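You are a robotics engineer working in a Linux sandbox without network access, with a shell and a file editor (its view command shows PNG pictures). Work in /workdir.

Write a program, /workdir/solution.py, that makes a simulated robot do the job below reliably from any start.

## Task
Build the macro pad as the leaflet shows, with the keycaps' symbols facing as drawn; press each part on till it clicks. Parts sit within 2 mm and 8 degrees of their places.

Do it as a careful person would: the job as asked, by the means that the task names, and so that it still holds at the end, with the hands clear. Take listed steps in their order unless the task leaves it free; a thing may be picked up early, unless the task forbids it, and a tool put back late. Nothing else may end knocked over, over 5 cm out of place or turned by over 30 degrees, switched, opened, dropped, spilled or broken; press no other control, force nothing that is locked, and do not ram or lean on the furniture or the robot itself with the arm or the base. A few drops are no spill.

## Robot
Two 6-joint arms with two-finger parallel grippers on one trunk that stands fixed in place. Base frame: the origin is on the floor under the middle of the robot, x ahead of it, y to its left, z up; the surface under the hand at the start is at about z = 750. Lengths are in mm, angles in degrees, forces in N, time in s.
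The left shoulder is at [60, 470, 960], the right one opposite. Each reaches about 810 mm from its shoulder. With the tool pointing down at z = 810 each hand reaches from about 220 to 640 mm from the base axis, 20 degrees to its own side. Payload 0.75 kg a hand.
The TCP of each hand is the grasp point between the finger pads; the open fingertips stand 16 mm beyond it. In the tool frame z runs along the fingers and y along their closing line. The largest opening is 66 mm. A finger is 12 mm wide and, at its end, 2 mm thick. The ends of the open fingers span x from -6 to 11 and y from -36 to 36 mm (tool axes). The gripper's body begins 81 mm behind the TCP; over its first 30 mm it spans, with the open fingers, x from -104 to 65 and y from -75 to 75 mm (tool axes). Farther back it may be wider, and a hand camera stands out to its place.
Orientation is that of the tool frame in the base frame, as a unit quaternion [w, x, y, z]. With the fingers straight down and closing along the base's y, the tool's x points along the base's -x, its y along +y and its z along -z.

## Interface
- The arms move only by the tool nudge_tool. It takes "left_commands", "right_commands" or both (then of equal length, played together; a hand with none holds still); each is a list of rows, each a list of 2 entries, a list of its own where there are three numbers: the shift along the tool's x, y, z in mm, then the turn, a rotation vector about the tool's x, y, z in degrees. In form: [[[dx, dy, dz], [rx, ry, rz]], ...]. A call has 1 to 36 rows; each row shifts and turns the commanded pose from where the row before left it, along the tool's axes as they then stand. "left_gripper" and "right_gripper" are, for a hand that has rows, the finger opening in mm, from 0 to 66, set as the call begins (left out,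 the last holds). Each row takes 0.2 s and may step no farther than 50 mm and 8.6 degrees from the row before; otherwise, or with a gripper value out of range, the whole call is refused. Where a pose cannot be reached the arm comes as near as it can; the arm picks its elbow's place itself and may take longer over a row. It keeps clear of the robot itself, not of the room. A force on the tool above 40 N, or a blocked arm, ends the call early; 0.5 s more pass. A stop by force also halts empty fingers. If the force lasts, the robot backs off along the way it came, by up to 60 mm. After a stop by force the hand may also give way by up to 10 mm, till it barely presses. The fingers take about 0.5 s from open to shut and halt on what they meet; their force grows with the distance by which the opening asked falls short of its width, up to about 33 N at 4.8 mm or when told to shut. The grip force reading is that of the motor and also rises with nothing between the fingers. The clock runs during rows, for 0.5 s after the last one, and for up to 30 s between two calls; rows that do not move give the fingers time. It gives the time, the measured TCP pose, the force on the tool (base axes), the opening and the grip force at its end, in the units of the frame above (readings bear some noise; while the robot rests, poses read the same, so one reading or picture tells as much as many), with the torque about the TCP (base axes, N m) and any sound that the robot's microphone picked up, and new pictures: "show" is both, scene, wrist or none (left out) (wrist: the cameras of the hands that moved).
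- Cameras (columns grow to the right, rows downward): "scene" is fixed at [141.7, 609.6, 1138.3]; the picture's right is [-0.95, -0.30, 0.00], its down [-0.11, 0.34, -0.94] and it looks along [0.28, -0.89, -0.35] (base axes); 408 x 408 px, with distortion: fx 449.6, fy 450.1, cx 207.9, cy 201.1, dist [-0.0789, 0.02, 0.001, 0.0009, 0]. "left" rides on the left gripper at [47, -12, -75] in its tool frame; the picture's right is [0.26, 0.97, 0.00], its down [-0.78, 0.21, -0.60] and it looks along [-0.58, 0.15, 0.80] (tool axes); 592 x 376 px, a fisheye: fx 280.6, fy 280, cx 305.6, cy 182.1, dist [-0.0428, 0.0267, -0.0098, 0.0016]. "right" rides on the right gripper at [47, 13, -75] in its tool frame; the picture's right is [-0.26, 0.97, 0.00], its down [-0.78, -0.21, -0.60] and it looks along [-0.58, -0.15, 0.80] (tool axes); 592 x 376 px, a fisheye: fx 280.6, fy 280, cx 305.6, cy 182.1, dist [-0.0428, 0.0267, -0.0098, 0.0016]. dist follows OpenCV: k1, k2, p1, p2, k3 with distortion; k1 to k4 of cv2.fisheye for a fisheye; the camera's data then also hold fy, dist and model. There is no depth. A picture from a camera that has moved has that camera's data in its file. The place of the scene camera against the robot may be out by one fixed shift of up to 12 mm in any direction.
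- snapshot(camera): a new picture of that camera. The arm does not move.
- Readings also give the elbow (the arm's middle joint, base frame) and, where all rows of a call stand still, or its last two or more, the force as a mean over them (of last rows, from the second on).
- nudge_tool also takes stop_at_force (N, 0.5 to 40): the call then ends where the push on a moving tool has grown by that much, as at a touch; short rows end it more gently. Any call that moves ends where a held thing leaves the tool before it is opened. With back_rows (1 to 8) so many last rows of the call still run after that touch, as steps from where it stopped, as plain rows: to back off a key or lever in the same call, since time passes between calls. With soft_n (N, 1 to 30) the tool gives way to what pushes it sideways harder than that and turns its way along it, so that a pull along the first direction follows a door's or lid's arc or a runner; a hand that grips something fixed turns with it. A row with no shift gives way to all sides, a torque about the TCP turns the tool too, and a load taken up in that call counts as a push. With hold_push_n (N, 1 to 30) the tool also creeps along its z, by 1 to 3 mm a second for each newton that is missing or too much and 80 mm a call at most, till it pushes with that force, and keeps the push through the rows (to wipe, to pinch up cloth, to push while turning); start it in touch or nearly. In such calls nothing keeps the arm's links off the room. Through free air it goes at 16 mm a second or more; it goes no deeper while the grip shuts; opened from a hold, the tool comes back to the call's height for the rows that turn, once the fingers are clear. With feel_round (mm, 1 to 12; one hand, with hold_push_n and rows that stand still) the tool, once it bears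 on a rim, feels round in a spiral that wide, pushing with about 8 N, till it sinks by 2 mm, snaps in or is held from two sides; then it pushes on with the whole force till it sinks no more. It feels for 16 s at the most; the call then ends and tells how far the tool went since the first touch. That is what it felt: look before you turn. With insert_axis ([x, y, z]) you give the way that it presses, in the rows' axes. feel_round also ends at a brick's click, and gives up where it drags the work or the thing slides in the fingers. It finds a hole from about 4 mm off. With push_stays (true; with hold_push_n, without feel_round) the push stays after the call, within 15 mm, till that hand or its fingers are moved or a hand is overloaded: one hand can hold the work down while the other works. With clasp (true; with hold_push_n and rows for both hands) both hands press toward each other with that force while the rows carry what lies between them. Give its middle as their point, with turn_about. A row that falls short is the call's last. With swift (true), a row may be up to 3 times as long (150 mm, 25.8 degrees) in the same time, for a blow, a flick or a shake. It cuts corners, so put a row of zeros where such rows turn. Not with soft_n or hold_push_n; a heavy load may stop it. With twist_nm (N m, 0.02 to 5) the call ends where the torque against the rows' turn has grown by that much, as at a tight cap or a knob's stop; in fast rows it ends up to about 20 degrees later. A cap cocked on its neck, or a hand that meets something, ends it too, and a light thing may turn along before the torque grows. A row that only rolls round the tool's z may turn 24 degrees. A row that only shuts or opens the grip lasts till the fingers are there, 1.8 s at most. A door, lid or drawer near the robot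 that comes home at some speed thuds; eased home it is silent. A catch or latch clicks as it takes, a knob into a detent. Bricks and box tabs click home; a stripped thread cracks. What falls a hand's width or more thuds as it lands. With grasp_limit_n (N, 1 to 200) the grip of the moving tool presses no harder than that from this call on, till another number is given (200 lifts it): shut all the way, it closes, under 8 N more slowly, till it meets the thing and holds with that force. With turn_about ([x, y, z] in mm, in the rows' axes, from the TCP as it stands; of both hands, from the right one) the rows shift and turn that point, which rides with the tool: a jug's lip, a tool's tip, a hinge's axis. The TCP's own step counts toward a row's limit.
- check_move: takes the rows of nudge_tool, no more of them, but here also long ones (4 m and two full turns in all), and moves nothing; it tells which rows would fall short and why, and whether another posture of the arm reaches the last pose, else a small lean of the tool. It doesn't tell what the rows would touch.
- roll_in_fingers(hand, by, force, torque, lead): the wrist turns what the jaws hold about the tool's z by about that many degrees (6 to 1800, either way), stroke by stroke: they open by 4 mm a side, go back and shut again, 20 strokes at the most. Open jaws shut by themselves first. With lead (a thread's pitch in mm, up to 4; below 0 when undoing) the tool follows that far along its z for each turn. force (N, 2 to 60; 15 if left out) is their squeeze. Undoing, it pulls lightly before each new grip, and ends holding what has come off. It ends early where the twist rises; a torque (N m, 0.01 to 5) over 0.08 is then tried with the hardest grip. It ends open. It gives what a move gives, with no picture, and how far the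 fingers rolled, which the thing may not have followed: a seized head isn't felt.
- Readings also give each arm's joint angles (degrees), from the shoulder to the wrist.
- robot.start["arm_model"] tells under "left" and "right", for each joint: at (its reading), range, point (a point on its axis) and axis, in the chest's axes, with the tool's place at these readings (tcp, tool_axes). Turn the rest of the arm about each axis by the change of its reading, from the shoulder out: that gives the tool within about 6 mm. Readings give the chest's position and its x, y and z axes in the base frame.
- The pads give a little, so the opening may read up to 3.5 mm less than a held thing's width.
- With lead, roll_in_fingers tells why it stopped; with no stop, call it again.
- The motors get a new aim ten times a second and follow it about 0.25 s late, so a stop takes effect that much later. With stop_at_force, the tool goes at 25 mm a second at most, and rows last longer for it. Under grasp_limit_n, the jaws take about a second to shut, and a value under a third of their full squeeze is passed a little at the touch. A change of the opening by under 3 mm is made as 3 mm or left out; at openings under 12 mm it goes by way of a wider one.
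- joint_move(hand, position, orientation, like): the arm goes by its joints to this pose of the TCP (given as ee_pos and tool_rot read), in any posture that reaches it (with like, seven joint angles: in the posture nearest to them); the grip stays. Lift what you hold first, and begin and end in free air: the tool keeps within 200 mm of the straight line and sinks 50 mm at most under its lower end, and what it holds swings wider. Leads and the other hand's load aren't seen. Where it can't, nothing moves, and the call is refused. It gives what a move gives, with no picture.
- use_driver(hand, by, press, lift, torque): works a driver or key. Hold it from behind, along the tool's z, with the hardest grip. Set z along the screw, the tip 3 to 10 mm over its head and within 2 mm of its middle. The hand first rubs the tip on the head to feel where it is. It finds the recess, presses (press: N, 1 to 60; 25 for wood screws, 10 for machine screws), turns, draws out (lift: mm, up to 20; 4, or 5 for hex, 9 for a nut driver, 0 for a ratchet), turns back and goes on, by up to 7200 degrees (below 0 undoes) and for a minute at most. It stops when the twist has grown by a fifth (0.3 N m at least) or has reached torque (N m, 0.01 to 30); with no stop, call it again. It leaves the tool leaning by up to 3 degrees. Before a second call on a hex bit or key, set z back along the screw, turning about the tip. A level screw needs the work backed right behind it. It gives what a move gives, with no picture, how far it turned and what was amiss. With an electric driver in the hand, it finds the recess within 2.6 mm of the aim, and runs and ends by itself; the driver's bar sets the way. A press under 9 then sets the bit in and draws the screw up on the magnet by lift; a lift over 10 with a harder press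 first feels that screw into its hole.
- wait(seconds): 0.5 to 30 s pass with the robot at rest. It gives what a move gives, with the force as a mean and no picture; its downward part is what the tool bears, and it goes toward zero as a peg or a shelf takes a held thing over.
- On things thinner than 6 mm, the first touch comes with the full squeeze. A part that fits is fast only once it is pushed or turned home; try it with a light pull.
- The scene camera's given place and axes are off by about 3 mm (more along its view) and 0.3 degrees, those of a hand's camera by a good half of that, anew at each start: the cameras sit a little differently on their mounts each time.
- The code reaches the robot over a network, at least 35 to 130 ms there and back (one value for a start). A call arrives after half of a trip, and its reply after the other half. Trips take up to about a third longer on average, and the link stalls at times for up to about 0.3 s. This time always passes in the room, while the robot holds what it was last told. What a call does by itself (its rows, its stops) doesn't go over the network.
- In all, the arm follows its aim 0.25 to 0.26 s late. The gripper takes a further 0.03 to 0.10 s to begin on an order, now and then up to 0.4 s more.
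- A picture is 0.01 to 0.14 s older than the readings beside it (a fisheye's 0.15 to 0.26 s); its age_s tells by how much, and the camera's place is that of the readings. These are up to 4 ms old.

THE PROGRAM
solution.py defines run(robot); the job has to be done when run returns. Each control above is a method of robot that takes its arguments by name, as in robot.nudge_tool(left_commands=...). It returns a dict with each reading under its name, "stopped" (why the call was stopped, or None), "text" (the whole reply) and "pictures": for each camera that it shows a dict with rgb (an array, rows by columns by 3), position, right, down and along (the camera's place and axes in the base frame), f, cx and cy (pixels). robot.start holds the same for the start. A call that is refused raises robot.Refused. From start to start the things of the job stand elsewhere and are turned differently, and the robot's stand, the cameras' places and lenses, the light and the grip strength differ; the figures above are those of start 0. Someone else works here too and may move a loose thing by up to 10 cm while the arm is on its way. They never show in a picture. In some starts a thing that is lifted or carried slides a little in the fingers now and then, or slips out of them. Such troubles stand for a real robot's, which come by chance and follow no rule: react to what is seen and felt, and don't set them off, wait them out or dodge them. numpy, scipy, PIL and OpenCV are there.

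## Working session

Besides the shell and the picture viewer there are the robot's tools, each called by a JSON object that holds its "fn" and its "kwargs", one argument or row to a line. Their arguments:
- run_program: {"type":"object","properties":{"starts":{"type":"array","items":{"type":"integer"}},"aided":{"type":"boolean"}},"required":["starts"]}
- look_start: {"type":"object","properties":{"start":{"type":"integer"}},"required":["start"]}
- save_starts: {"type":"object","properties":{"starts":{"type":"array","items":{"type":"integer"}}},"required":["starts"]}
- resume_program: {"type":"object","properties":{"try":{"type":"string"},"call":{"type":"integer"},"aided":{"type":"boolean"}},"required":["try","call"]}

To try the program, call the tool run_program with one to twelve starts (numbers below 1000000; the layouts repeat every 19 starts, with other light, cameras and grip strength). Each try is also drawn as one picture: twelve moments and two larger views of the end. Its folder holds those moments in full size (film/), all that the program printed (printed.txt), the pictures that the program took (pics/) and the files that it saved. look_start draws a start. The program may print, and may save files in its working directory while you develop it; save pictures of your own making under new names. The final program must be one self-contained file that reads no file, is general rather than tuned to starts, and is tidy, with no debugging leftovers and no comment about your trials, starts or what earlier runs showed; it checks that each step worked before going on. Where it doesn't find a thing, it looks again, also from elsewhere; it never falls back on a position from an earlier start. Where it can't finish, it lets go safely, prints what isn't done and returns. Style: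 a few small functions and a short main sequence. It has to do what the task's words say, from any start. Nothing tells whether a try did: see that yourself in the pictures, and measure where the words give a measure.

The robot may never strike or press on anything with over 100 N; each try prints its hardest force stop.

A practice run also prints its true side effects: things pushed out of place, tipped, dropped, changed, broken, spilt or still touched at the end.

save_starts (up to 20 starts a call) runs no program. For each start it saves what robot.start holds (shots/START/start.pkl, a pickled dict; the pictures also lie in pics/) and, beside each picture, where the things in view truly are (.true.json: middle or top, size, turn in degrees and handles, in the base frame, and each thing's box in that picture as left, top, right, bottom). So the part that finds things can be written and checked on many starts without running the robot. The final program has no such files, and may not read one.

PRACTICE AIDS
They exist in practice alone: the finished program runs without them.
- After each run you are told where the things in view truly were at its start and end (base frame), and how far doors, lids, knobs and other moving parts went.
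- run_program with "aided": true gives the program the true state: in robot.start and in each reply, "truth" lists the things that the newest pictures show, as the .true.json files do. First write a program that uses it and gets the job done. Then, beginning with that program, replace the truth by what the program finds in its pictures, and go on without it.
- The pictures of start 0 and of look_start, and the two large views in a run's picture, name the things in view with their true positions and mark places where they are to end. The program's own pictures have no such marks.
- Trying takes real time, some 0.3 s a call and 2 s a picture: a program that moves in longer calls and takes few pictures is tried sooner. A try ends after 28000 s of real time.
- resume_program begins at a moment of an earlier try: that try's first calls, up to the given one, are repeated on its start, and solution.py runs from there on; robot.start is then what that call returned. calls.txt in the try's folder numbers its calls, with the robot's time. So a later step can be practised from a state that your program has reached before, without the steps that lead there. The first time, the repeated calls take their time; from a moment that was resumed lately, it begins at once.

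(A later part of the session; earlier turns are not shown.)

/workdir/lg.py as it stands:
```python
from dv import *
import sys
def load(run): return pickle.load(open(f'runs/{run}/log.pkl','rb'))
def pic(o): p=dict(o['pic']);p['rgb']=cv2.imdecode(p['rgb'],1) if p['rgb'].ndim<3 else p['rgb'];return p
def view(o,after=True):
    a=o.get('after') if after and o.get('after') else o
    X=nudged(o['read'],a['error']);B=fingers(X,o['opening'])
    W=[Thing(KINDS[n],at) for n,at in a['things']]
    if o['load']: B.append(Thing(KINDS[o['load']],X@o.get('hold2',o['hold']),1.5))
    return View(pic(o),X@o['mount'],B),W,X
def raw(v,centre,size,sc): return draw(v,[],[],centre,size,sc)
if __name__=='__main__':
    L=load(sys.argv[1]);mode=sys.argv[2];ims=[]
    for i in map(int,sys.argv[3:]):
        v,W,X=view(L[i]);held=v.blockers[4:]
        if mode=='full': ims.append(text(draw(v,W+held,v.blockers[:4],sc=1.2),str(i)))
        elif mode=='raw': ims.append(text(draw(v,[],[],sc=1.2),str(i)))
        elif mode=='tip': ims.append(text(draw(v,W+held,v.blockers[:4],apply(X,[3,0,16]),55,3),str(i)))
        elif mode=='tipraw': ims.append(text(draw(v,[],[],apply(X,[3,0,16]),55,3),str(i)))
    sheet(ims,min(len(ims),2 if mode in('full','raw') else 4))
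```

View /workdir/v/m.png

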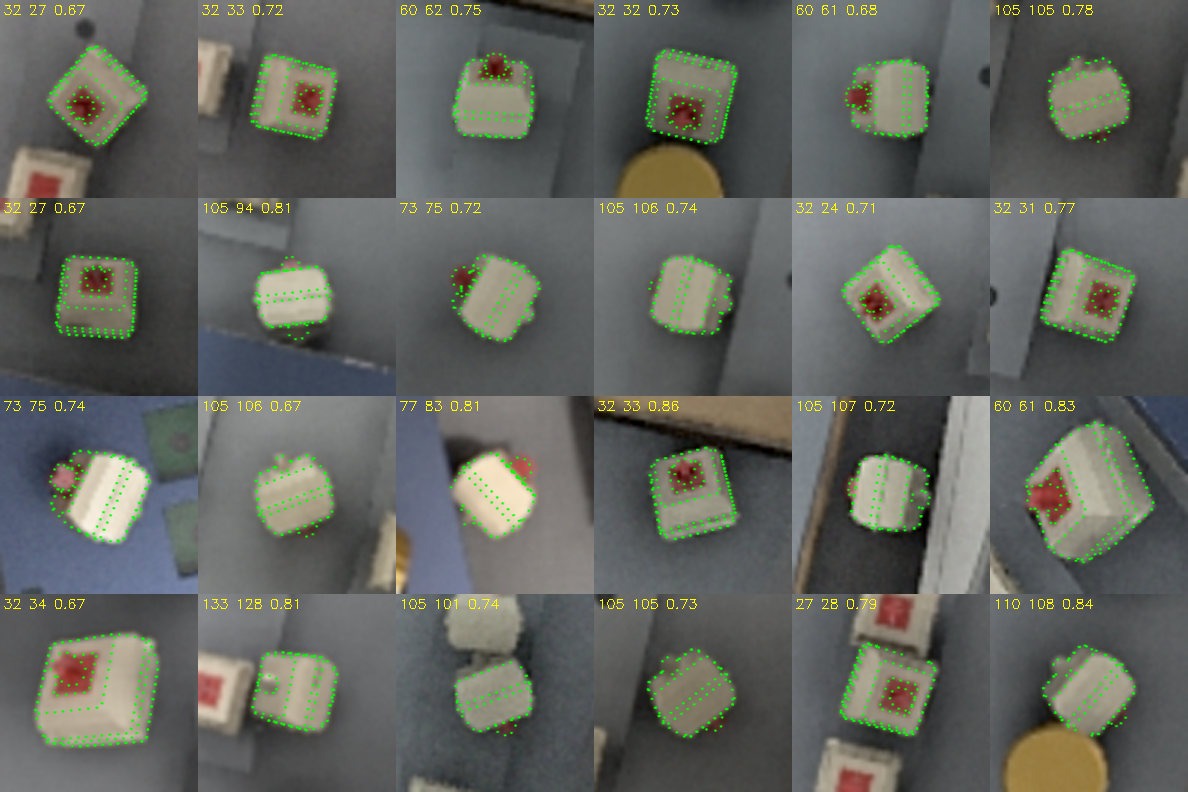

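```bash
cd /workdir; wc -l main.py dev.py stray.py; sed -n 1,420p main.py
```

```text
 1070 main.py
   95 dev.py
  104 stray.py
 1269 total
"""Builds the macro pad: switches, keycaps, display and knobs, in the leaflet's order.

Everything is found with the hand cameras, first by colour and then by fitting its edges.
The same edge fit tells how far a hand truly is from its reading. Poses are 4 x 4 matrices in
the base frame; lengths are in mm and angles in degrees.
"""
import itertools
from dataclasses import dataclass

import cv2
import numpy as np
from numpy.linalg import inv, norm
from scipy.spatial import ConvexHull
from scipy.spatial.transform import Rotation


class Trouble(Exception):
    """A step did not work."""


# ---------------------------------------------------------------------------------- geometry

UP = np.array([0., 0, 1])
DOWN = np.diag([-1., 1, -1])


def rot(vector):
    return cv2.Rodrigues(np.radians(np.asarray(vector, float)))[0]


def pose(place=(0, 0, 0), axes=np.eye(3)):
    M = np.eye(4)
    M[:3, :3], M[:3, 3] = axes, place
    return M


def twist(six):
    return pose(six[:3], rot(six[3:]))


def apply(M, points):
    return np.asarray(points, float) @ M[:3, :3].T + M[:3, 3]


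def shifted(M, by):
    return pose(M[:3, 3] + by, M[:3, :3])


def gap(A, B=np.eye(4)):
    """The shift and the turn that take pose B to pose A."""
    turn = Rotation.from_matrix(A[:3, :3] @ B[:3, :3].T).as_rotvec(degrees=True)
    return np.r_[A[:3, 3] - B[:3, 3], turn]


def distance(A, B):
    return norm(gap(A, B) * [1, 1, 1, 2, 2, 2])


def nudged(M, six):
    return pose(M[:3, 3] + six[:3], rot(six[3:]) @ M[:3, :3])


def yaw_of(M):
    return np.degrees(np.arctan2(M[1, 0], M[0, 0]))


def upright(place, yaw):
    return pose(place, rot(yaw * UP))


def wrapped(angle, period=360):
    return (angle + period / 2) % period - period / 2


def box(length, width, z, corner=0., at=(0, 0)):
    """The outline of a level rectangle, with rounded corners if asked."""
    points = []
    for k, signs in enumerate([(1, 1), (-1, 1), (-1, -1), (1, -1)]):
        centre = at + np.multiply(signs, [length / 2 - corner, width / 2 - corner])
        for t in np.radians(90 * k + np.linspace(0, 90, 4 if corner else 1)):
            points.append([*(centre + corner * np.array([np.cos(t), np.sin(t)])), z])
    return np.array(points)


def circle(diameter, z, count=24):
    t = np.arange(count) * 2 * np.pi / count
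    return np.c_[diameter / 2 * np.cos(t), diameter / 2 * np.sin(t), np.full(count, z)]


def sides(*outlines):
    return [pair for o in outlines for pair in zip(o, np.roll(o, -1, 0))]


# ------------------------------------------------------------------------------------ models

class Shape:
    """A convex body with some sharp lines on it."""

    def __init__(self, solid, lines=(), silhouette=True):
        self.solid, self.silhouette = np.vstack(solid), silhouette
        self.lines = np.reshape(lines, (-1, 2, 3))
        self.planes = np.unique(ConvexHull(self.solid).equations.round(4), axis=0)
        self.middle = (self.solid.max(0) + self.solid.min(0)) / 2
        self.radius = norm(self.solid - self.middle, axis=1).max()

    def edges(self, eye):
        """The segments that show as edges from the eye."""
        if not self.silhouette:
            return self.lines
        rays, ahead = self.solid - eye, self.middle - eye
        across = np.cross(ahead, [1, .1, .01])
        flat = np.c_[rays @ across, rays @ np.cross(ahead, across) / norm(ahead)]
        flat *= 1000 / (rays @ ahead)[:, None]
        rim = cv2.convexHull(flat.astype(np.float32), returnPoints=False).ravel()
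        return np.vstack([self.lines, sides(self.solid[rim])])

    def hides(self, eye, points, margin):
        outside = self.planes[:, :3] @ eye + self.planes[:, 3] - margin
        slope = (points - eye) @ self.planes[:, :3].T
        crossing = -outside / np.where(np.abs(slope) < 1e-9, 1e-9, slope)
        enter = np.where(slope < 0, crossing, 0).max(1).clip(0)
        return enter < np.where(slope >= 0, crossing, 1).min(1).clip(None, 1)


@dataclass(eq=False)
class Kind:
    """How a thing looks and, for a part, how it is held and fitted. Its origin is at its foot."""
    name: str
    shape: Shape
    colour: tuple = ()      # hue, saturation and brightness, against the grey mat
    patches: tuple = ()     # where it has that colour
    contrast: float = .1    # how much they stand out at the least
    yaws: tuple = (0,)      # the turns to try in a search
    symmetry: float = 90    # the turn after which it is the same again; 0 if it is round
    rest: float = 0         # height of the foot over the mat while it lies ready
    grip: float = 0         # height of the fingertips over the foot
    width: float = 0        # the opening that holds it
    top: float = 0          # its height
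    seat: float = 0         # height of the foot over the pad's top when it is home
    hover: float = 0        # height over that from which it is pressed on


@dataclass(eq=False)
class Thing:
    kind: Kind
    at: np.ndarray
    margin: float = .7

    @property
    def place(self):
        return self.at[:3, 3]


def moved(things, move):
    return [Thing(t.kind, move @ t.at) for t in things]


def carry(things, move):
    for thing in things:
        thing.at = move @ thing.at


def keycap(name, colour, symmetry, *symbol):
    solid = [box(17.8, 17.8, 0, 2.2), box(17.2, 17.2, 4.8, 2.2), box(14.5, 14.5, 11.7, 2.2)]
    marks = [np.c_[np.array(s)[:, :2], np.full(len(s), 11.7)] for s in symbol]
    return Kind(name + ' keycap', Shape(solid, sides(*marks)), colour, [box(16, 16, 9)],
                yaws=(0, 30, -30), symmetry=symmetry, grip=2.5, width=16.8, top=11.7, seat=6, hover=7)


def arrows(way):
    return [[(3.7, way * y), (-3.7, way * y), (0, way * (y - 4.17))] for y in (4.17, 0)]


def knob(name, colour, diameter):
    top = circle(diameter, 15.7, 32)
    return Kind(name + ' knob', Shape([circle(diameter, 0, 32), top], sides(top)), colour, [top],
                symmetry=0, grip=4, width=diameter - .4, top=15.7, seat=2.2, hover=14)


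PAD_HEIGHT = 17.8
HOLES = [(x, 23.5 + 19.05 * (k - 1.5)) for x in (6, -37) for k in range(4)]
SLOT = (42, 23.5)
SHAFTS = [(22, -47), (-29, -47)]
RAIL_Y, RAIL_WIDTH = 244, 12
RAILS = [box(230, RAIL_WIDTH, 13.5, at=(0, y)) for y in (RAIL_Y, -RAIL_Y)]
PLUS = [p for x, y in [(1, 1), (-1, 1), (-1, -1), (1, -1)]
        for p in [(3.5 * x, .84 * y), (.84 * x, .84 * y), (.84 * x, 3.5 * y)][::x * y]]

BOARD = Kind('board', Shape([box(230, 500, -2), box(230, 500, -8)],
                            sides(*RAILS) + sides(box(230, 470, -2))[1::2], False),
             (33, .45, 1.8), RAILS, .04, range(-30, 31, 5))
PAD = Kind('pad', Shape([box(114, 150, -1.5, 5.7), box(114, 150, -15, 5.7)],
                        sides(box(114, 150, 0, 5.7), box(3.8, 13.1, 0, at=SLOT),
                              *[box(14.45, 14.45, 0, at=h) for h in HOLES]), False),
           (223, .38, .75), [box(114, 150, 0)], .1, range(-40, 41, 10), rest=PAD_HEIGHT)
SWITCH = Kind('switch', Shape([box(15.4, 15.4, 7.9), box(15.4, 15.4, 9.3), box(11.75, 11.75, 14.6)],
                              sides(box(6.4, 6.4, 14.6))),
              (5, .68, 1.5), [box(6.4, 6.4, 15)], yaws=(0, 30, -30),
              rest=1, grip=10.4, width=13.2, top=18, seat=-7.9, hover=7.5)
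KEYCAPS = [  # in the order of HOLES: the back row, then the front row, each from the right
    keycap('green', (114, .54, 1.2), 360, [(3.3, 2.64), (-3.3, 2.64), (0, -4.23)]),
    keycap('yellow', (45, .74, 2.2), 180, *[box(6.1, 1.84, 0, at=(0, y)) for y in (1.75, -1.75)]),
    keycap('orange', (23, .77, 2.1), 90, box(6.06, 6.06, 0)),
    keycap('red', (2, .75, 1.6), 90, circle(6.64, 0, 16)),
    keycap('white', (29, .1, 2.2), 90, PLUS),
    keycap('purple', (276, .51, 1.4), 180, box(2.15, 7.54, 0)),
    keycap('blue', (227, .58, 1.6), 360, *arrows(1)),
    keycap('teal', (173, .58, 1.4), 360, *arrows(-1))]
DISPLAY = Kind('display', Shape([box(15.8, 46, 16.3), box(15.8, 46, 6.3)],
                                sides(box(11.6, 39.8, 16.3), box(16, 46, 16.3)), False),
               (218, .08, .45), [box(14.8, 45, 16.3)], yaws=range(-90, 90, 15),
               symmetry=180, grip=10, width=16.1, top=16.3, seat=-6.3, hover=9)
KNOBS = [knob('small', (39, .68, 1.9), 19.2), knob('large', (28, .04, 2.3), 29.2)]
STEPS = ([(SWITCH, hole) for hole in HOLES[3::-1] + HOLES[:3:-1]] + list(zip(KEYCAPS, HOLES))
         + [(DISPLAY, SLOT)] + list(zip(KNOBS, SHAFTS)))

# A shut finger in the tool frame: its blade, its knuckle, and the edges that the camera sees.
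TIP = np.array([-1.35, 0, 16.3])
BLADE = np.array([TIP, [8, 0, 16.4], [-1.35, 3, 16.3], [8, 3, 16.6],
                  [-27, 7, -56], [-27, 30, -56], [19, 5, -38], [19.3, 25.5, -38]])
KNUCKLE = np.array([[x, y, z] for y in (4.5, 40) for x, z in
                    [(-27, -80), (-27, -56), (19, -36), (28, -42), (33, -54), (30, -80)]])
FINGER_LINES = np.array([[[-24.93, 6.41, -49.7], [-1.35, -.1, 16.3]], [[-1.35, -.1, 16.3], [8, 0, 16.4]],
                         [[8.07, 3, 16.6], [18.1, 23.08, -32.3]]])
FINGERS = [(way, Kind('finger', Shape([body * [1, way, 1]]))) for way in (1, -1) for body in (BLADE, KNUCKLE)]
WRIST, BRACKET = np.array([0, 0, -200]), np.array([-104, 0, -81])


# ------------------------------------------------------------------------------------ vision

NEAR, WIDE = (8, 5, 3, 2), (24, 16, 10, 7, 5, 3, 2)     # how far edges are sought, round by round, px
LEVEL = (3, 3, .01, .01, .01, 6)                        # the freedom of a thing that lies level
GOOD, FAIR, POOR = .8, .55, .3                          # shares of a model's edges that are found


def guesses(*offsets):
    """No offset, then each of these either way."""
    return [np.zeros(6)] + [way * np.array(o, float) for o in offsets for way in (1, -1)]


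class View:
    """One picture of a hand camera, with the camera's pose and what the hand hides of it."""

    def __init__(self, picture, at, blockers=()):
        self.rgb, self.at, self.blockers = picture['rgb'].astype(np.float32) + 1, at, list(blockers)
        self.focal = np.array([picture['f'], picture['fy']])
        self.centre = np.array([picture['cx'], picture['cy']])
        self.bend = [*picture['dist'][::-1], 1]
        light, tint = np.sqrt(self.rgb + 3).mean(2, keepdims=True), np.log(self.rgb + 30)
        self.tones = cv2.GaussianBlur(16 * light + 250 * (tint - tint.mean(2, keepdims=True)), (0, 0), .7)

    def project(self, points):
        p = apply(inv(self.at), points)
        radius = np.hypot(p[..., :1], p[..., 1:2]) + 1e-9
        angle = np.arctan2(radius, p[..., 2:])
        return self.centre + self.focal * p[..., :2] * angle * np.polyval(self.bend, angle ** 2) / radius

    def shows(self, points, covers):
        """Which points are in the picture and behind none of the covers."""
        uv, eye = self.project(points), self.at[:3, 3]
        shown = (uv > 4).all(1) & (uv < np.array(self.rgb.shape[1::-1]) - 5).all(1)
        shown &= norm(uv - self.centre, axis=1) < 270
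        rays = (points - eye) / norm(points - eye, axis=1, keepdims=True)
        for cover in covers if shown.any() else ():
            shape = cover.kind.shape
            middle = apply(cover.at, shape.middle) - eye
            near = shown & (middle @ middle - (rays @ middle) ** 2 < (shape.radius + 2) ** 2)
            if near.any():
                into = inv(cover.at)
                shown[near] = ~shape.hides(apply(into, eye), apply(into, points[near]), cover.margin)
        return shown

    def samples(self, things, covers):
        """Points along the visible edges of the things, and the edges' directions there."""
        found = [np.zeros((0, 6))]
        for thing in things:
            edges = apply(thing.at, thing.kind.shape.edges(apply(inv(thing.at), self.at[:3, 3])))
            pixels = norm(np.diff(self.project(edges), axis=1)[:, 0], axis=1)
            counts = np.maximum(pixels // 2.5, pixels > 1.2).clip(0, 150).astype(int)
            which = np.repeat(np.arange(len(edges)), counts)
            share = (np.arange(len(which)) - (counts.cumsum() - counts)[which] + .5) / counts[which]
            along = edges[which, 1] - edges[which, 0]
            points = edges[which, 0] + along * share[:, None]
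            shown = self.shows(points, [t for t in things + covers if t is not thing])
            found.append(np.c_[points, along / norm(along, axis=1, keepdims=True)][shown])
        return np.hsplit(np.vstack(found), 2)

    def seek(self, uv, normals, reach):
        """How far along each normal the nearest clear edge lies, and how clear it is."""
        steps = np.arange(-reach - 1.5, reach + 1.6, .5)
        line = uv[:, None] + steps[:, None] * normals[:, None]
        aside = normals[:, None, ::-1] * [1, -1]
        profile = sum(cv2.remap(self.tones, (line + k * aside).astype(np.float32), None, cv2.INTER_LINEAR)
                      for k in (-1, 0, 1)) / 3
        slope, steps = norm(profile[:, 2:] - profile[:, :-2], axis=2), steps[2:-2]
        peak = (slope[:, 1:-1] >= slope[:, :-2]) & (slope[:, 1:-1] > slope[:, 2:])
        score = peak * slope[:, 1:-1].clip(0, 25) ** .7 * np.exp(-.5 * (steps / (.6 * reach)) ** 2)
        rows, best = np.arange(len(uv)), score.argmax(1)
        a, b, c = (slope[rows, best + k] for k in range(3))
        offset = steps[best] + np.clip(.25 * (a - c) / np.minimum(a - 2 * b + c, -1e-6), -.5, .5)
        return offset, (peak[rows, best] & (b > 3)) * np.minimum(b / 12, 1)

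    def align(self, things, covers, frame, freedom, reaches=NEAR, start=np.zeros(6), least=20):
        """Moves the things as one onto their edges in the picture. Freedom is how far they may well be
        off, along and about the frame's axes. Gives the share of edges that match, and the move."""
        def move(x):
            return frame @ twist(x) @ inv(frame)

        def miss(x):
            return ((self.project(apply(move(x), points)) - uv) * normals).sum(1) - offset

        x, prior = start, np.diag(1 / np.square(freedom))
        for reach in reaches:
            points, along = self.samples(moved(things, move(x)), covers)
            if len(points) < least:
                return 0, np.eye(4)
            uv = self.project(points)
            normals = (self.project(points + .1 * along) - uv)[:, ::-1] * [1, -1]
            normals /= norm(normals, axis=1, keepdims=True) + 1e-9
            offset, clarity = self.seek(uv, normals, reach)
            points = apply(inv(move(x)), points)
            rest = miss(x)
            J = np.transpose([(miss(x + .01 * e) - rest) / .01 for e in np.eye(6)])
            for _ in range(4):
                weight = clarity ** 2 / (1 + (4 * rest / reach) ** 2) / (.5 + reach / 5) ** 2
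                step = -np.linalg.solve(J.T @ (J * weight[:, None]) + prior, J.T @ (weight * rest) + prior @ x)
                x, rest = x + step, rest + J @ step
        allowed = np.maximum(.7, 100 / norm(points - self.at[:3, 3], axis=1))
        return np.mean((np.abs(rest) < allowed) & (clarity > 0)), move(x)

    def fit(self, things, covers, frame, freedom, starts):
        """Aligns from one start after the other, and then from afar, till the match is good."""
        best = 0, np.eye(4)
        for reaches, start in [(NEAR, s) for s in starts] + [(WIDE, starts[0])]:
            result = self.align(things, covers, frame, freedom, reaches, start)
            best = result if result[0] > best[0] + .08 else best
            if best[0] > GOOD:
                break
        return best

    def grey(self, board=None):
        """The colour of the mat or, while that is not found, of the picture's middle tones."""
        if board:
            points = apply(board.at, np.mgrid[-100:101:8, -230:231:8, 0:1].reshape(3, -1).T)
            uv = self.project(points[self.shows(points, self.blockers)]).round().astype(int)
            if len(uv) > 30:
                return np.median(self.rgb[uv[:, 1], uv[:, 0]], axis=0)
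        pixels = self.rgb[::4, ::4].reshape(-1, 3)
        low, high = np.percentile(pixels.sum(1), [55, 85])
        return np.median(pixels[(pixels.sum(1) >= low) & (pixels.sum(1) <= high)], axis=0)

    def colour_map(self, kind, centre, board, cell, half):
        """A level grid of places for the kind's foot, and how much its colour shows over each."""
        places = centre + cell * np.mgrid[-half:half, -half:half, 0:1].transpose(1, 2, 3, 0)[:, :, 0]
        uv = self.project(places + kind.patches[0][0, 2] * UP)
        flat = cv2.remap(self.rgb / self.grey(board), uv.astype(np.float32), None, cv2.INTER_LINEAR)
        hue, saturation, value = cv2.split(cv2.cvtColor(flat + 1e-3, cv2.COLOR_RGB2HSV))
        h, s, v = kind.colour
        return places, np.exp(-.5 * ((wrapped(hue - h) * s / 6) ** 2 + ((saturation - s) / .16) ** 2
                                     + (np.log(value / v) / .45) ** 2))

    def candidates(self, kind, floor, board=None, cell=1.5):
        """Things of this kind wherever a patch of its colour and size stands out, the likeliest first."""
        z = floor + kind.rest
        centre = np.r_[self.at[:2, 3] + self.at[:2, 2] * (self.at[2, 3] - z) / 2, z]
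        places, alike = self.colour_map(kind, centre, board, cell, 200)
        found = []
        for yaw in kind.yaws:
            score = stands_out(alike, kind, yaw, cell)
            peaks = (score == cv2.dilate(score, np.ones((9, 9)))) & (score > kind.contrast)
            found += [(s, upright(p, yaw)) for s, p in zip(score[peaks], places[peaks])]
        return [Thing(kind, at) for _, at in sorted(found, key=lambda f: -f[0])]

    def colour_offset(self, part, board, cell=.5):
        """The shift, in the part's axes, to where its colour shows best close by."""
        places, alike = self.colour_map(part.kind, part.place, board, cell, 50)
        score = stands_out(alike, part.kind, yaw_of(part.at), cell)
        score[norm(places - part.place, axis=2) > 12] = -1
        return np.r_[apply(inv(part.at), places.reshape(-1, 3)[score.argmax()]), 0, 0, 0]

    def best_of(self, group, places, covers, freedom, needed):
        """The pose of a large thing that matches best, if enough of it is in the picture."""
        best = needed, None
        for at in places:
            trial = moved(group, at @ inv(group[0].at))
            match, move = self.align(trial, self.blockers + covers, at, freedom, WIDE, least=130)
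            best = (match, move @ at) if match > best[0] else best
        return best[1]


def stands_out(alike, kind, yaw, cell):
    """For each place, the mean over the kind's patches less the mean over a band around them."""
    outlines = [(p @ rot(yaw * UP).T)[:, 1::-1] / cell for p in kind.patches]
    half = int(np.abs(outlines).max()) + 6
    inside = np.zeros((2 * half + 1,) * 2, np.uint8)
    cv2.fillPoly(inside, [(o + half).round().astype(np.int32) for o in outlines], 1)
    band = cv2.dilate(inside, np.ones((9, 9))) - cv2.dilate(inside, np.ones((3, 3)))
    return cv2.filter2D(alike, -1, inside / inside.sum() - band / band.sum(), borderType=cv2.BORDER_CONSTANT)


# ------------------------------------------------------------------------------------- hands

TABLE = 750                 # about
EASY, FARTHEST = 575, 588   # level distance from shoulder to wrist
ARM, SHOULDER_HEIGHT = 606, 960
GENTLE, FIRM = 15, 200      # limits of the grip, N
FEEL, PRESS = 22, 33        # pushes, N
CLEAR = 90                  # height of the TCP over the mat at which a hand may travel


class Hand:
    """One arm. It knows the pose it was told (aim) and how far it truly is from its reading (error)."""

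    def __init__(self, robot, side):
        self.robot, self.side, self.reply = robot, side, robot.start
        self.way = 1 if side == 'left' else -1
        self.shoulder = np.array([60, 470 * self.way])
        self.aim, self.error = self.read(), np.zeros(6)
        self.tracks = []                    # pairs of a true pose and its reading
        self.mount, self.mount_match = None, 0
```

```bash
cd /workdir; sed -n 420,780p main.py
```

```text
        self.mount, self.mount_match = None, 0
        self.load, self.hold = None, None   # the part that it holds, and its pose in the tool frame
        self.lean, self.clicked = None, False

    def reading(self, name):
        return self.reply[f'{self.side}_{name}']

    def read(self):
        return pose(self.reading('ee_pos'), Rotation.from_quat(np.roll(self.reading('tool_rot'), -1)).as_matrix())

    def true(self):
        return nudged(self.read(), self.error)

    def as_read(self, tool):
        return pose(tool[:3, 3] - self.error[:3], rot(self.error[3:]).T @ tool[:3, :3])

    def slant(self, tilt=30, swing=0):
        """Tool axes with the jaws across the key rows, the wrist out to its side and the camera upright."""
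        return rot(self.way * swing * UP) @ rot([-self.way * tilt, 0, 0]) @ rot(self.way * 90 * UP) @ DOWN

    def outward(self):
        way = self.read()[:2, 3] - self.shoulder
        return np.r_[way / norm(way), 0]

    def stretch(self, tool, shifts=0):
        return norm(apply(tool, WRIST)[:2] + shifts - self.shoulder, axis=-1)

    def drawn_in(self, tool, limit):
        """This pose, moved toward the shoulder if the arm would stretch beyond the limit."""
        inward = np.r_[self.shoulder - apply(tool, WRIST)[:2], 0]
        return shifted(tool, inward * max(1 - limit / norm(inward), 0))

    def roll(self, tool):
        """The angle of the arm's last joint in this pose, counted about the upward direction."""
        reach = apply(tool, WRIST) - [*self.shoulder, SHOULDER_HEIGHT]
        slope = np.tan(np.arccos(min(norm(reach) / ARM, 1)))
        hinge = np.cross(reach - slope * norm(reach) * UP, tool[:3, 2])
        return -np.degrees(np.arctan2(hinge @ tool[:3, 0], hinge @ tool[:3, 1]))

    def rows(self, aims):
        """The rows that lead through these aims, rounded as the robot rounds them."""
        rows = []
        for aim in aims:
            step = gap(inv(self.aim) @ aim)
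            step = np.r_[step[:3].round(1), step[3:].round(2) * (norm(step[3:]) > .05)]
            rows.append([step[:3].tolist(), step[3:].tolist()])
            self.aim = self.aim @ twist(step)
        return rows

    def path(self, goals, stride):
        aims = [self.aim]
        for goal in goals:
            start, way = aims[-1], gap(goal, aims[-1])
            way[3:] *= norm(way[3:]) > .8   # a small turn shakes the wrist more than it helps
            count = int(np.ceil(max(norm(way[:3]) / stride, norm(way[3:]) / 7, 1)))
            aims += [nudged(start, way * (k + 1) / count) for k in range(count)]
        return aims[1:]

    def go(self, *tools, stride=30, opening=None):
        aims = [self.drawn_in(aim, ARM - 9) for aim in self.path(map(self.as_read, tools), stride)]
        aims += aims[-1:]
        for k in range(0, len(aims), 36):
            play({self: aims[k:k + 36]}, opening)

    def shift(self, by, stride=4):
        play({self: self.path([shifted(self.aim, by)], stride)})

    def grip(self, opening, force=FIRM):
        play({self: [self.aim] * 3}, opening, grasp_limit_n=force)

    def beside(self, by):
        """The aim that lies this far from where the arm has got to."""
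        return pose(self.read()[:3, 3] + by, self.aim[:3, :3])

    def relax(self):
        """Ends a push, after which the aim is not known, by aiming at where the arm is."""
        self.aim = self.read()
        self.take(self.robot.joint_move(hand=self.side, position=self.reading('ee_pos'),
                                        orientation=self.reading('tool_rot'), like=self.reading('joint angles')))

    def take(self, reply):
        self.reply = reply
        self.clicked |= 'snap' in reply['text']
        if reply['stopped']:
            self.aim = self.read()

    def rise(self, to):
        """Takes up the slack of the joints and goes straight up till the TCP is truly about that high."""
        short = to - self.true()[2, 3]
        if short > 6:
            taut = self.beside(2.5 * self.outward() + 4.5 * UP)
            play({self: self.path([taut, shifted(taut, 6 * UP), shifted(taut, short * UP)], 8)})

    def travel(self, tool, floor, opening=None):
        """Goes over everything on the board to a pose above it."""
        def raised(end):
            return shifted(end, max(floor + CLEAR - end[2, 3], 0) * UP)

        self.rise(floor + CLEAR - 10)
        if self.tracks:
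            self.error = gap(*min(self.tracks, key=lambda track: distance(track[0], raised(tool))))
        start, end = raised(nudged(self.aim, self.error)), raised(tool)
        roll = self.roll(end) - self.roll(start)    # the short way round may pass the joint's limit
        halfway = pose((start + end)[:3, 3] / 2, rot(roll / 2 * UP) @ start[:3, :3])
        self.go(start, *[halfway] * int(abs(roll) > 120), end, opening=opening)

    def park(self, floor):
        tool = pose([330, 340 * self.way, floor + 190], self.slant())
        if norm(gap(self.true(), tool)[:3]) > 50:
            self.travel(tool, floor)

    def settle(self, point, goal, tolerance):
        """Brings a point of the tool to the goal in small steps, against the joints' friction.
        Where it bears on something before, it takes that for the goal's height."""
        before = None
        for _ in range(22):
            over = max(apply(self.true(), point)[2] - goal[2], 0)
            if (self.read() - self.aim)[2, 3] > 11 + over / 3:
                self.error[2] -= over + 1
                self.shift(2 * self.outward() + 3 * UP)
            miss = goal - apply(self.true(), point)
            if (np.abs(miss) < tolerance).all():
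                break
            if miss[2] < -2.5 or norm(miss[:2]) > 4:
                step, before = miss * [.7, .7, .6], None
            else:
                change = 0 if before is None else miss - before
                step, before = np.clip(.5 * miss + .7 * change, -.6, .6), miss
            self.shift(step)

    def feel_in(self):
        """Goes down with what it holds, feels round with it till it sinks in, and pushes it on."""
        self.grip(0)
        down = (-UP @ self.aim[:3, :3]).tolist()
        if not play({self: [self.aim] * 3}, hold_push_n=FEEL, feel_round=3, insert_axis=down)['stopped']:
            self.relax()

    def press(self):
        """Pushes down harder and harder till something clicks. The soft arm would push outward too,
        so it aims inward and gives way to the force from the side."""
        for _ in range(14):
            force = np.array(self.reading('contact_force'))
            if self.clicked or force[2] > PRESS:
                break
            step = force * [.2, .2, 0] - 6 * (UP + .4 * self.outward())
            play({self: self.path([shifted(self.aim, step)], 4)}, stop_at_force=float(min(PRESS + 4 - force[2], 40)))
        self.relax()

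    def photograph(self):
        picture = play({self: [self.aim]}, show='wrist')['pictures'][self.side]
        if self.mount_match < .9 and not self.load and self.reading('opening') > 20:
            self.calibrate(picture)
        tool, half = self.true(), self.reading('opening') / 2
        blockers = [Thing(finger, tool @ pose([0, way * half, 0]), .5) for way, finger in FINGERS]
        if self.load:
            blockers.append(Thing(self.load.kind, tool @ self.hold, 1.5))
        return View(picture, tool @ self.mount, blockers)

    def calibrate(self, picture):
        """Finds where the camera sits on the hand from where it sees the fingers."""
        axes = Rotation.from_matrix(np.transpose([picture[k] for k in ('right', 'down', 'along')]))
        given = inv(self.read()) @ pose(picture['position'], axes.as_matrix())
        lines = FINGER_LINES + [0, self.reading('opening') / 2, 0]
        lines = np.vstack([lines, lines * [1, -1, 1]])
        jaws = Thing(Kind('jaws', Shape(lines, lines, False)), np.eye(4))
        match, move = View(picture, given).align([jaws], [], pose(given[:3, 3]), [1.5] * 3 + [.12] * 3, WIDE)
        if match >= self.mount_match:
            self.mount, self.mount_match = inv(move) @ given, match

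    def correct(self, view, move):
        """Takes into account that the hand and its view are truly off by this move."""
        true = move @ self.true()
        self.error = gap(true, self.read())
        self.tracks = [t for t in self.tracks if distance(t[0], true) > 25] + [(true, self.read())]
        carry([view] + view.blockers, move)

    def check_hold(self, view):
        """Measures how the part lies between the fingers, and gives how well that matches."""
        kind, tool = self.load.kind, self.true()
        part = Thing(kind, tool @ self.hold)
        pinch = pose(apply(part.at, kind.grip * UP), upright(0, yaw_of(part.at))[:3, :3])
        match, move = view.fit([part], view.blockers[:len(FINGERS)], pinch, (.4, 1.5, .4, 6, 4, 2),
                               guesses([0, 0, 0, 10, 0, 0], [0, 0, 0, 0, 10, 0], [0, 2.5, 0, 0, 0, 0], [0, 0, 4, 0, 0, 0]))
        if match > FAIR:
            self.hold = inv(tool) @ move @ part.at
        return match


def play(plans, opening=None, **options):
    """One call that takes each of these hands through its aims."""
    touching = 'hold_push_n' in options or 'stop_at_force' in options
    for hand, aims in plans.items():
        options[hand.side + '_commands'] = hand.rows(aims)
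        if opening is not None:
            options[hand.side + '_gripper'] = float(opening)
    reply = hand.robot.nudge_tool(**options)
    for hand in plans:
        hand.take(reply)
    if reply['stopped'] and not touching:
        raise Trouble(f'a move was stopped ({reply["stopped"]})')
    return reply


# ---------------------------------------------------------------------------------- the kit

# Where a hand looks for the pad (x, y to its own side), and then, from the pad, for the rest.
PAD_VIEWS = [(400, 160), (450, 40), (340, 40), (450, 280), (300, 280)]
PART_VIEWS = [[(-10, 60), (-60, 160), (25, 160)], [(25, 220), (-60, 220), (-100, 40), (70, 60), (-20, 120)]]


class Kit:
    """Where the board, the pad and the parts are, and what is done."""

    def __init__(self, robot):
        self.hands = [Hand(robot, 'right'), Hand(robot, 'left')]
        self.pad, self.board = Thing(PAD, pose((TABLE + 8 + PAD_HEIGHT) * UP)), None
        self.loose, self.fitted, self.steps = [], [], list(STEPS)
        self.slid = np.zeros(3)     # how far the hands have moved the board

    @property
    def floor(self):
        return self.pad.place[2] - PAD_HEIGHT

    @property
    def built(self):
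        return [self.pad] + self.fitted

    @property
    def things(self):
        return self.built + self.loose + ([self.board] if self.board else [])

    def seat(self, kind, spot):
        return self.pad.at @ pose([*spot, kind.seat])

    def needed(self):
        """The kinds of the parts that should still lie about."""
        kinds = [kind for kind, _ in self.steps]
        return kinds[1:] if any(hand.load for hand in self.hands) else kinds

    def missing(self):
        kinds = self.needed()
        for part in self.loose:
            kinds.remove(part.kind)
        return kinds

    def visit(self, hand, tool, opening=None):
        """Takes one hand to a pose over the board, with the other one out of its way."""
        for other in self.hands:
            if other is not hand:
                other.park(self.floor)
        hand.travel(tool, self.floor, None if hand.load else opening)

    def look_from(self, hand, place):
        """A picture from this place, or from as near to it as the arm reaches."""
        self.visit(hand, hand.drawn_in(pose(place, hand.slant()), EASY), 55)
        return hand.photograph()

    def register(self, hand, view, things, turn, rise=3):
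        """Corrects the hand's pose by these things in its picture, if they match."""
        frame = pose(apply(hand.true(), 30 * UP))
        match, move = view.fit(things, view.blockers, frame, [4, 4, rise] + [turn] * 3, guesses())
        if match > FAIR:
            hand.correct(view, inv(move))
        return match > FAIR

    def look(self, hand, group):
        """Measures where a group of things lies against the hand, if it is about where it was."""
        view, first = hand.photograph(), group[0]
        high = hand.true()[2, 3] > self.floor + 65
        if first is self.board:
            self.register(hand, view, self.things, 3)
        else:   # one small part tells too little about the height
            self.register(hand, view, self.built + self.loose, .6, 1 if first is self.pad or high else .01)
        covers = view.blockers + [t for t in self.things if t not in group]
        starts = guesses([3, 0, 0, 0, 0, 0], [0, 3, 0, 0, 0, 0])
        if first.kind in [SWITCH] + KEYCAPS + KNOBS:
            starts = [view.colour_offset(first, self.board)]
        rise = 4 if first.kind in KNOBS else 1 if first.kind in (PAD, SWITCH) else .01
        match, move = view.fit(group, covers, first.at, (3, 3, rise, .01, .01, 6), starts)
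        if match < (FAIR if high or first is self.pad else POOR):
            raise Trouble(f'the {first.kind.name} is not where it was')
        if match > FAIR:
            seen = apply(move, first.place)
            way = seen - view.at[:3, 3] if first.kind in KNOBS else UP     # glare changes a knob's size
            level = pose(way * (first.place - seen)[2] / way[2])
            if first.kind not in KNOBS:
                hand.correct(view, level)
            carry(group, level @ move)
        return view

    def survey(self):
        """Finds the pad, the board and all parts that are still to be fitted."""
        self.board, self.loose = None, []
        for hand in self.hands:
            hand.tracks = []
        self.find_pad()
        sightings, sure = [], False
        for views in PART_VIEWS:
            for hand, (x, y) in itertools.product(self.hands, views):
                first = not hand.tracks
                if first or views is PART_VIEWS[0] or not sure:
                    view = self.look_from(hand, apply(self.pad.at, [x, y * hand.way, 115]))
                    if self.anchor(hand, view) if first else self.register(hand, view, self.things, 1.5):
                        sightings += self.sight(view)
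                        sure = self.choose(sightings)
        if not self.board or not all(hand.tracks for hand in self.hands):
            raise Trouble('the board was not found')
        self.square_up()

    def pad_in(self, view):
        places = [t.at for t in view.candidates(PAD, self.floor)[:10]]
        return view.best_of(self.built, places, [], (10, 10, 10, 4, 4, 6), GOOD)

    def find_pad(self):
        for (x, y), hand in itertools.product(PAD_VIEWS, self.hands):
            at = self.pad_in(self.look_from(hand, [x, y * hand.way, TABLE + 215]))
            if at is not None:
                return carry(self.built, upright([*at[:2, 3], self.pad.place[2]], yaw_of(at)) @ inv(self.pad.at))
        raise Trouble('the pad was not found')

    def anchor(self, hand, view):
        """Ties a hand whose error is not known yet to the pad, if that is in the picture."""
        at = self.pad_in(view)
        if at is not None:
            hand.correct(view, self.pad.at @ inv(at))
        return at is not None

    def find_board(self, view):
        """A rail alone leaves open where along it the board lies, so several places are tried."""
        rough = [t for t in view.candidates(BOARD, self.floor)
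                 if (np.abs(apply(inv(t.at), self.pad.place)[:2]) < [130, 200]).all()]
        places = [t.at @ pose([x, 0, 0]) for t in rough[:3] for x in range(-60, 61, 20)]
        at = view.best_of(rough[:1], places, self.built, (10, 10, .01, .01, .01, 4), .92)
        return None if at is None else Thing(BOARD, at)

    def sight(self, view):
        """All in this picture that may be a part, each with its match."""
        self.board = self.board or self.find_board(view)
        sightings = []
        for kind in dict.fromkeys(self.needed() if self.board else ()):
            for part in list(filter(self.on_mat, view.candidates(kind, self.floor, self.board)))[:30]:
                match, move = view.align([part], view.blockers + self.built, part.at, LEVEL, least=30)
                carry([part], move)
                if match > FAIR and view.shows(apply(part.at, kind.shape.solid), view.blockers).mean() > .9:
                    sightings.append((match, part))
        return sightings

    def choose(self, sightings):
        """Takes the best sightings for the parts, and tells whether all are found beyond doubt."""
        self.loose, worst = [], 0
        for match, part in sorted(sightings, key=lambda s: -s[0]):
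            if part.kind in self.missing() and all(norm(t.place - part.place) > 13 for t in self.loose):
                self.loose.append(part)
                worst = match
        return self.board and not self.missing() and (worst > .72 or not self.loose)

    def on_mat(self, part):
        on_board, on_pad = (np.abs(apply(inv(t.at), part.place)[:2]) for t in (self.board, self.pad))
        return (on_board < [115, 238]).all() and (on_pad > [62, 80]).any()

    def square_up(self):
```

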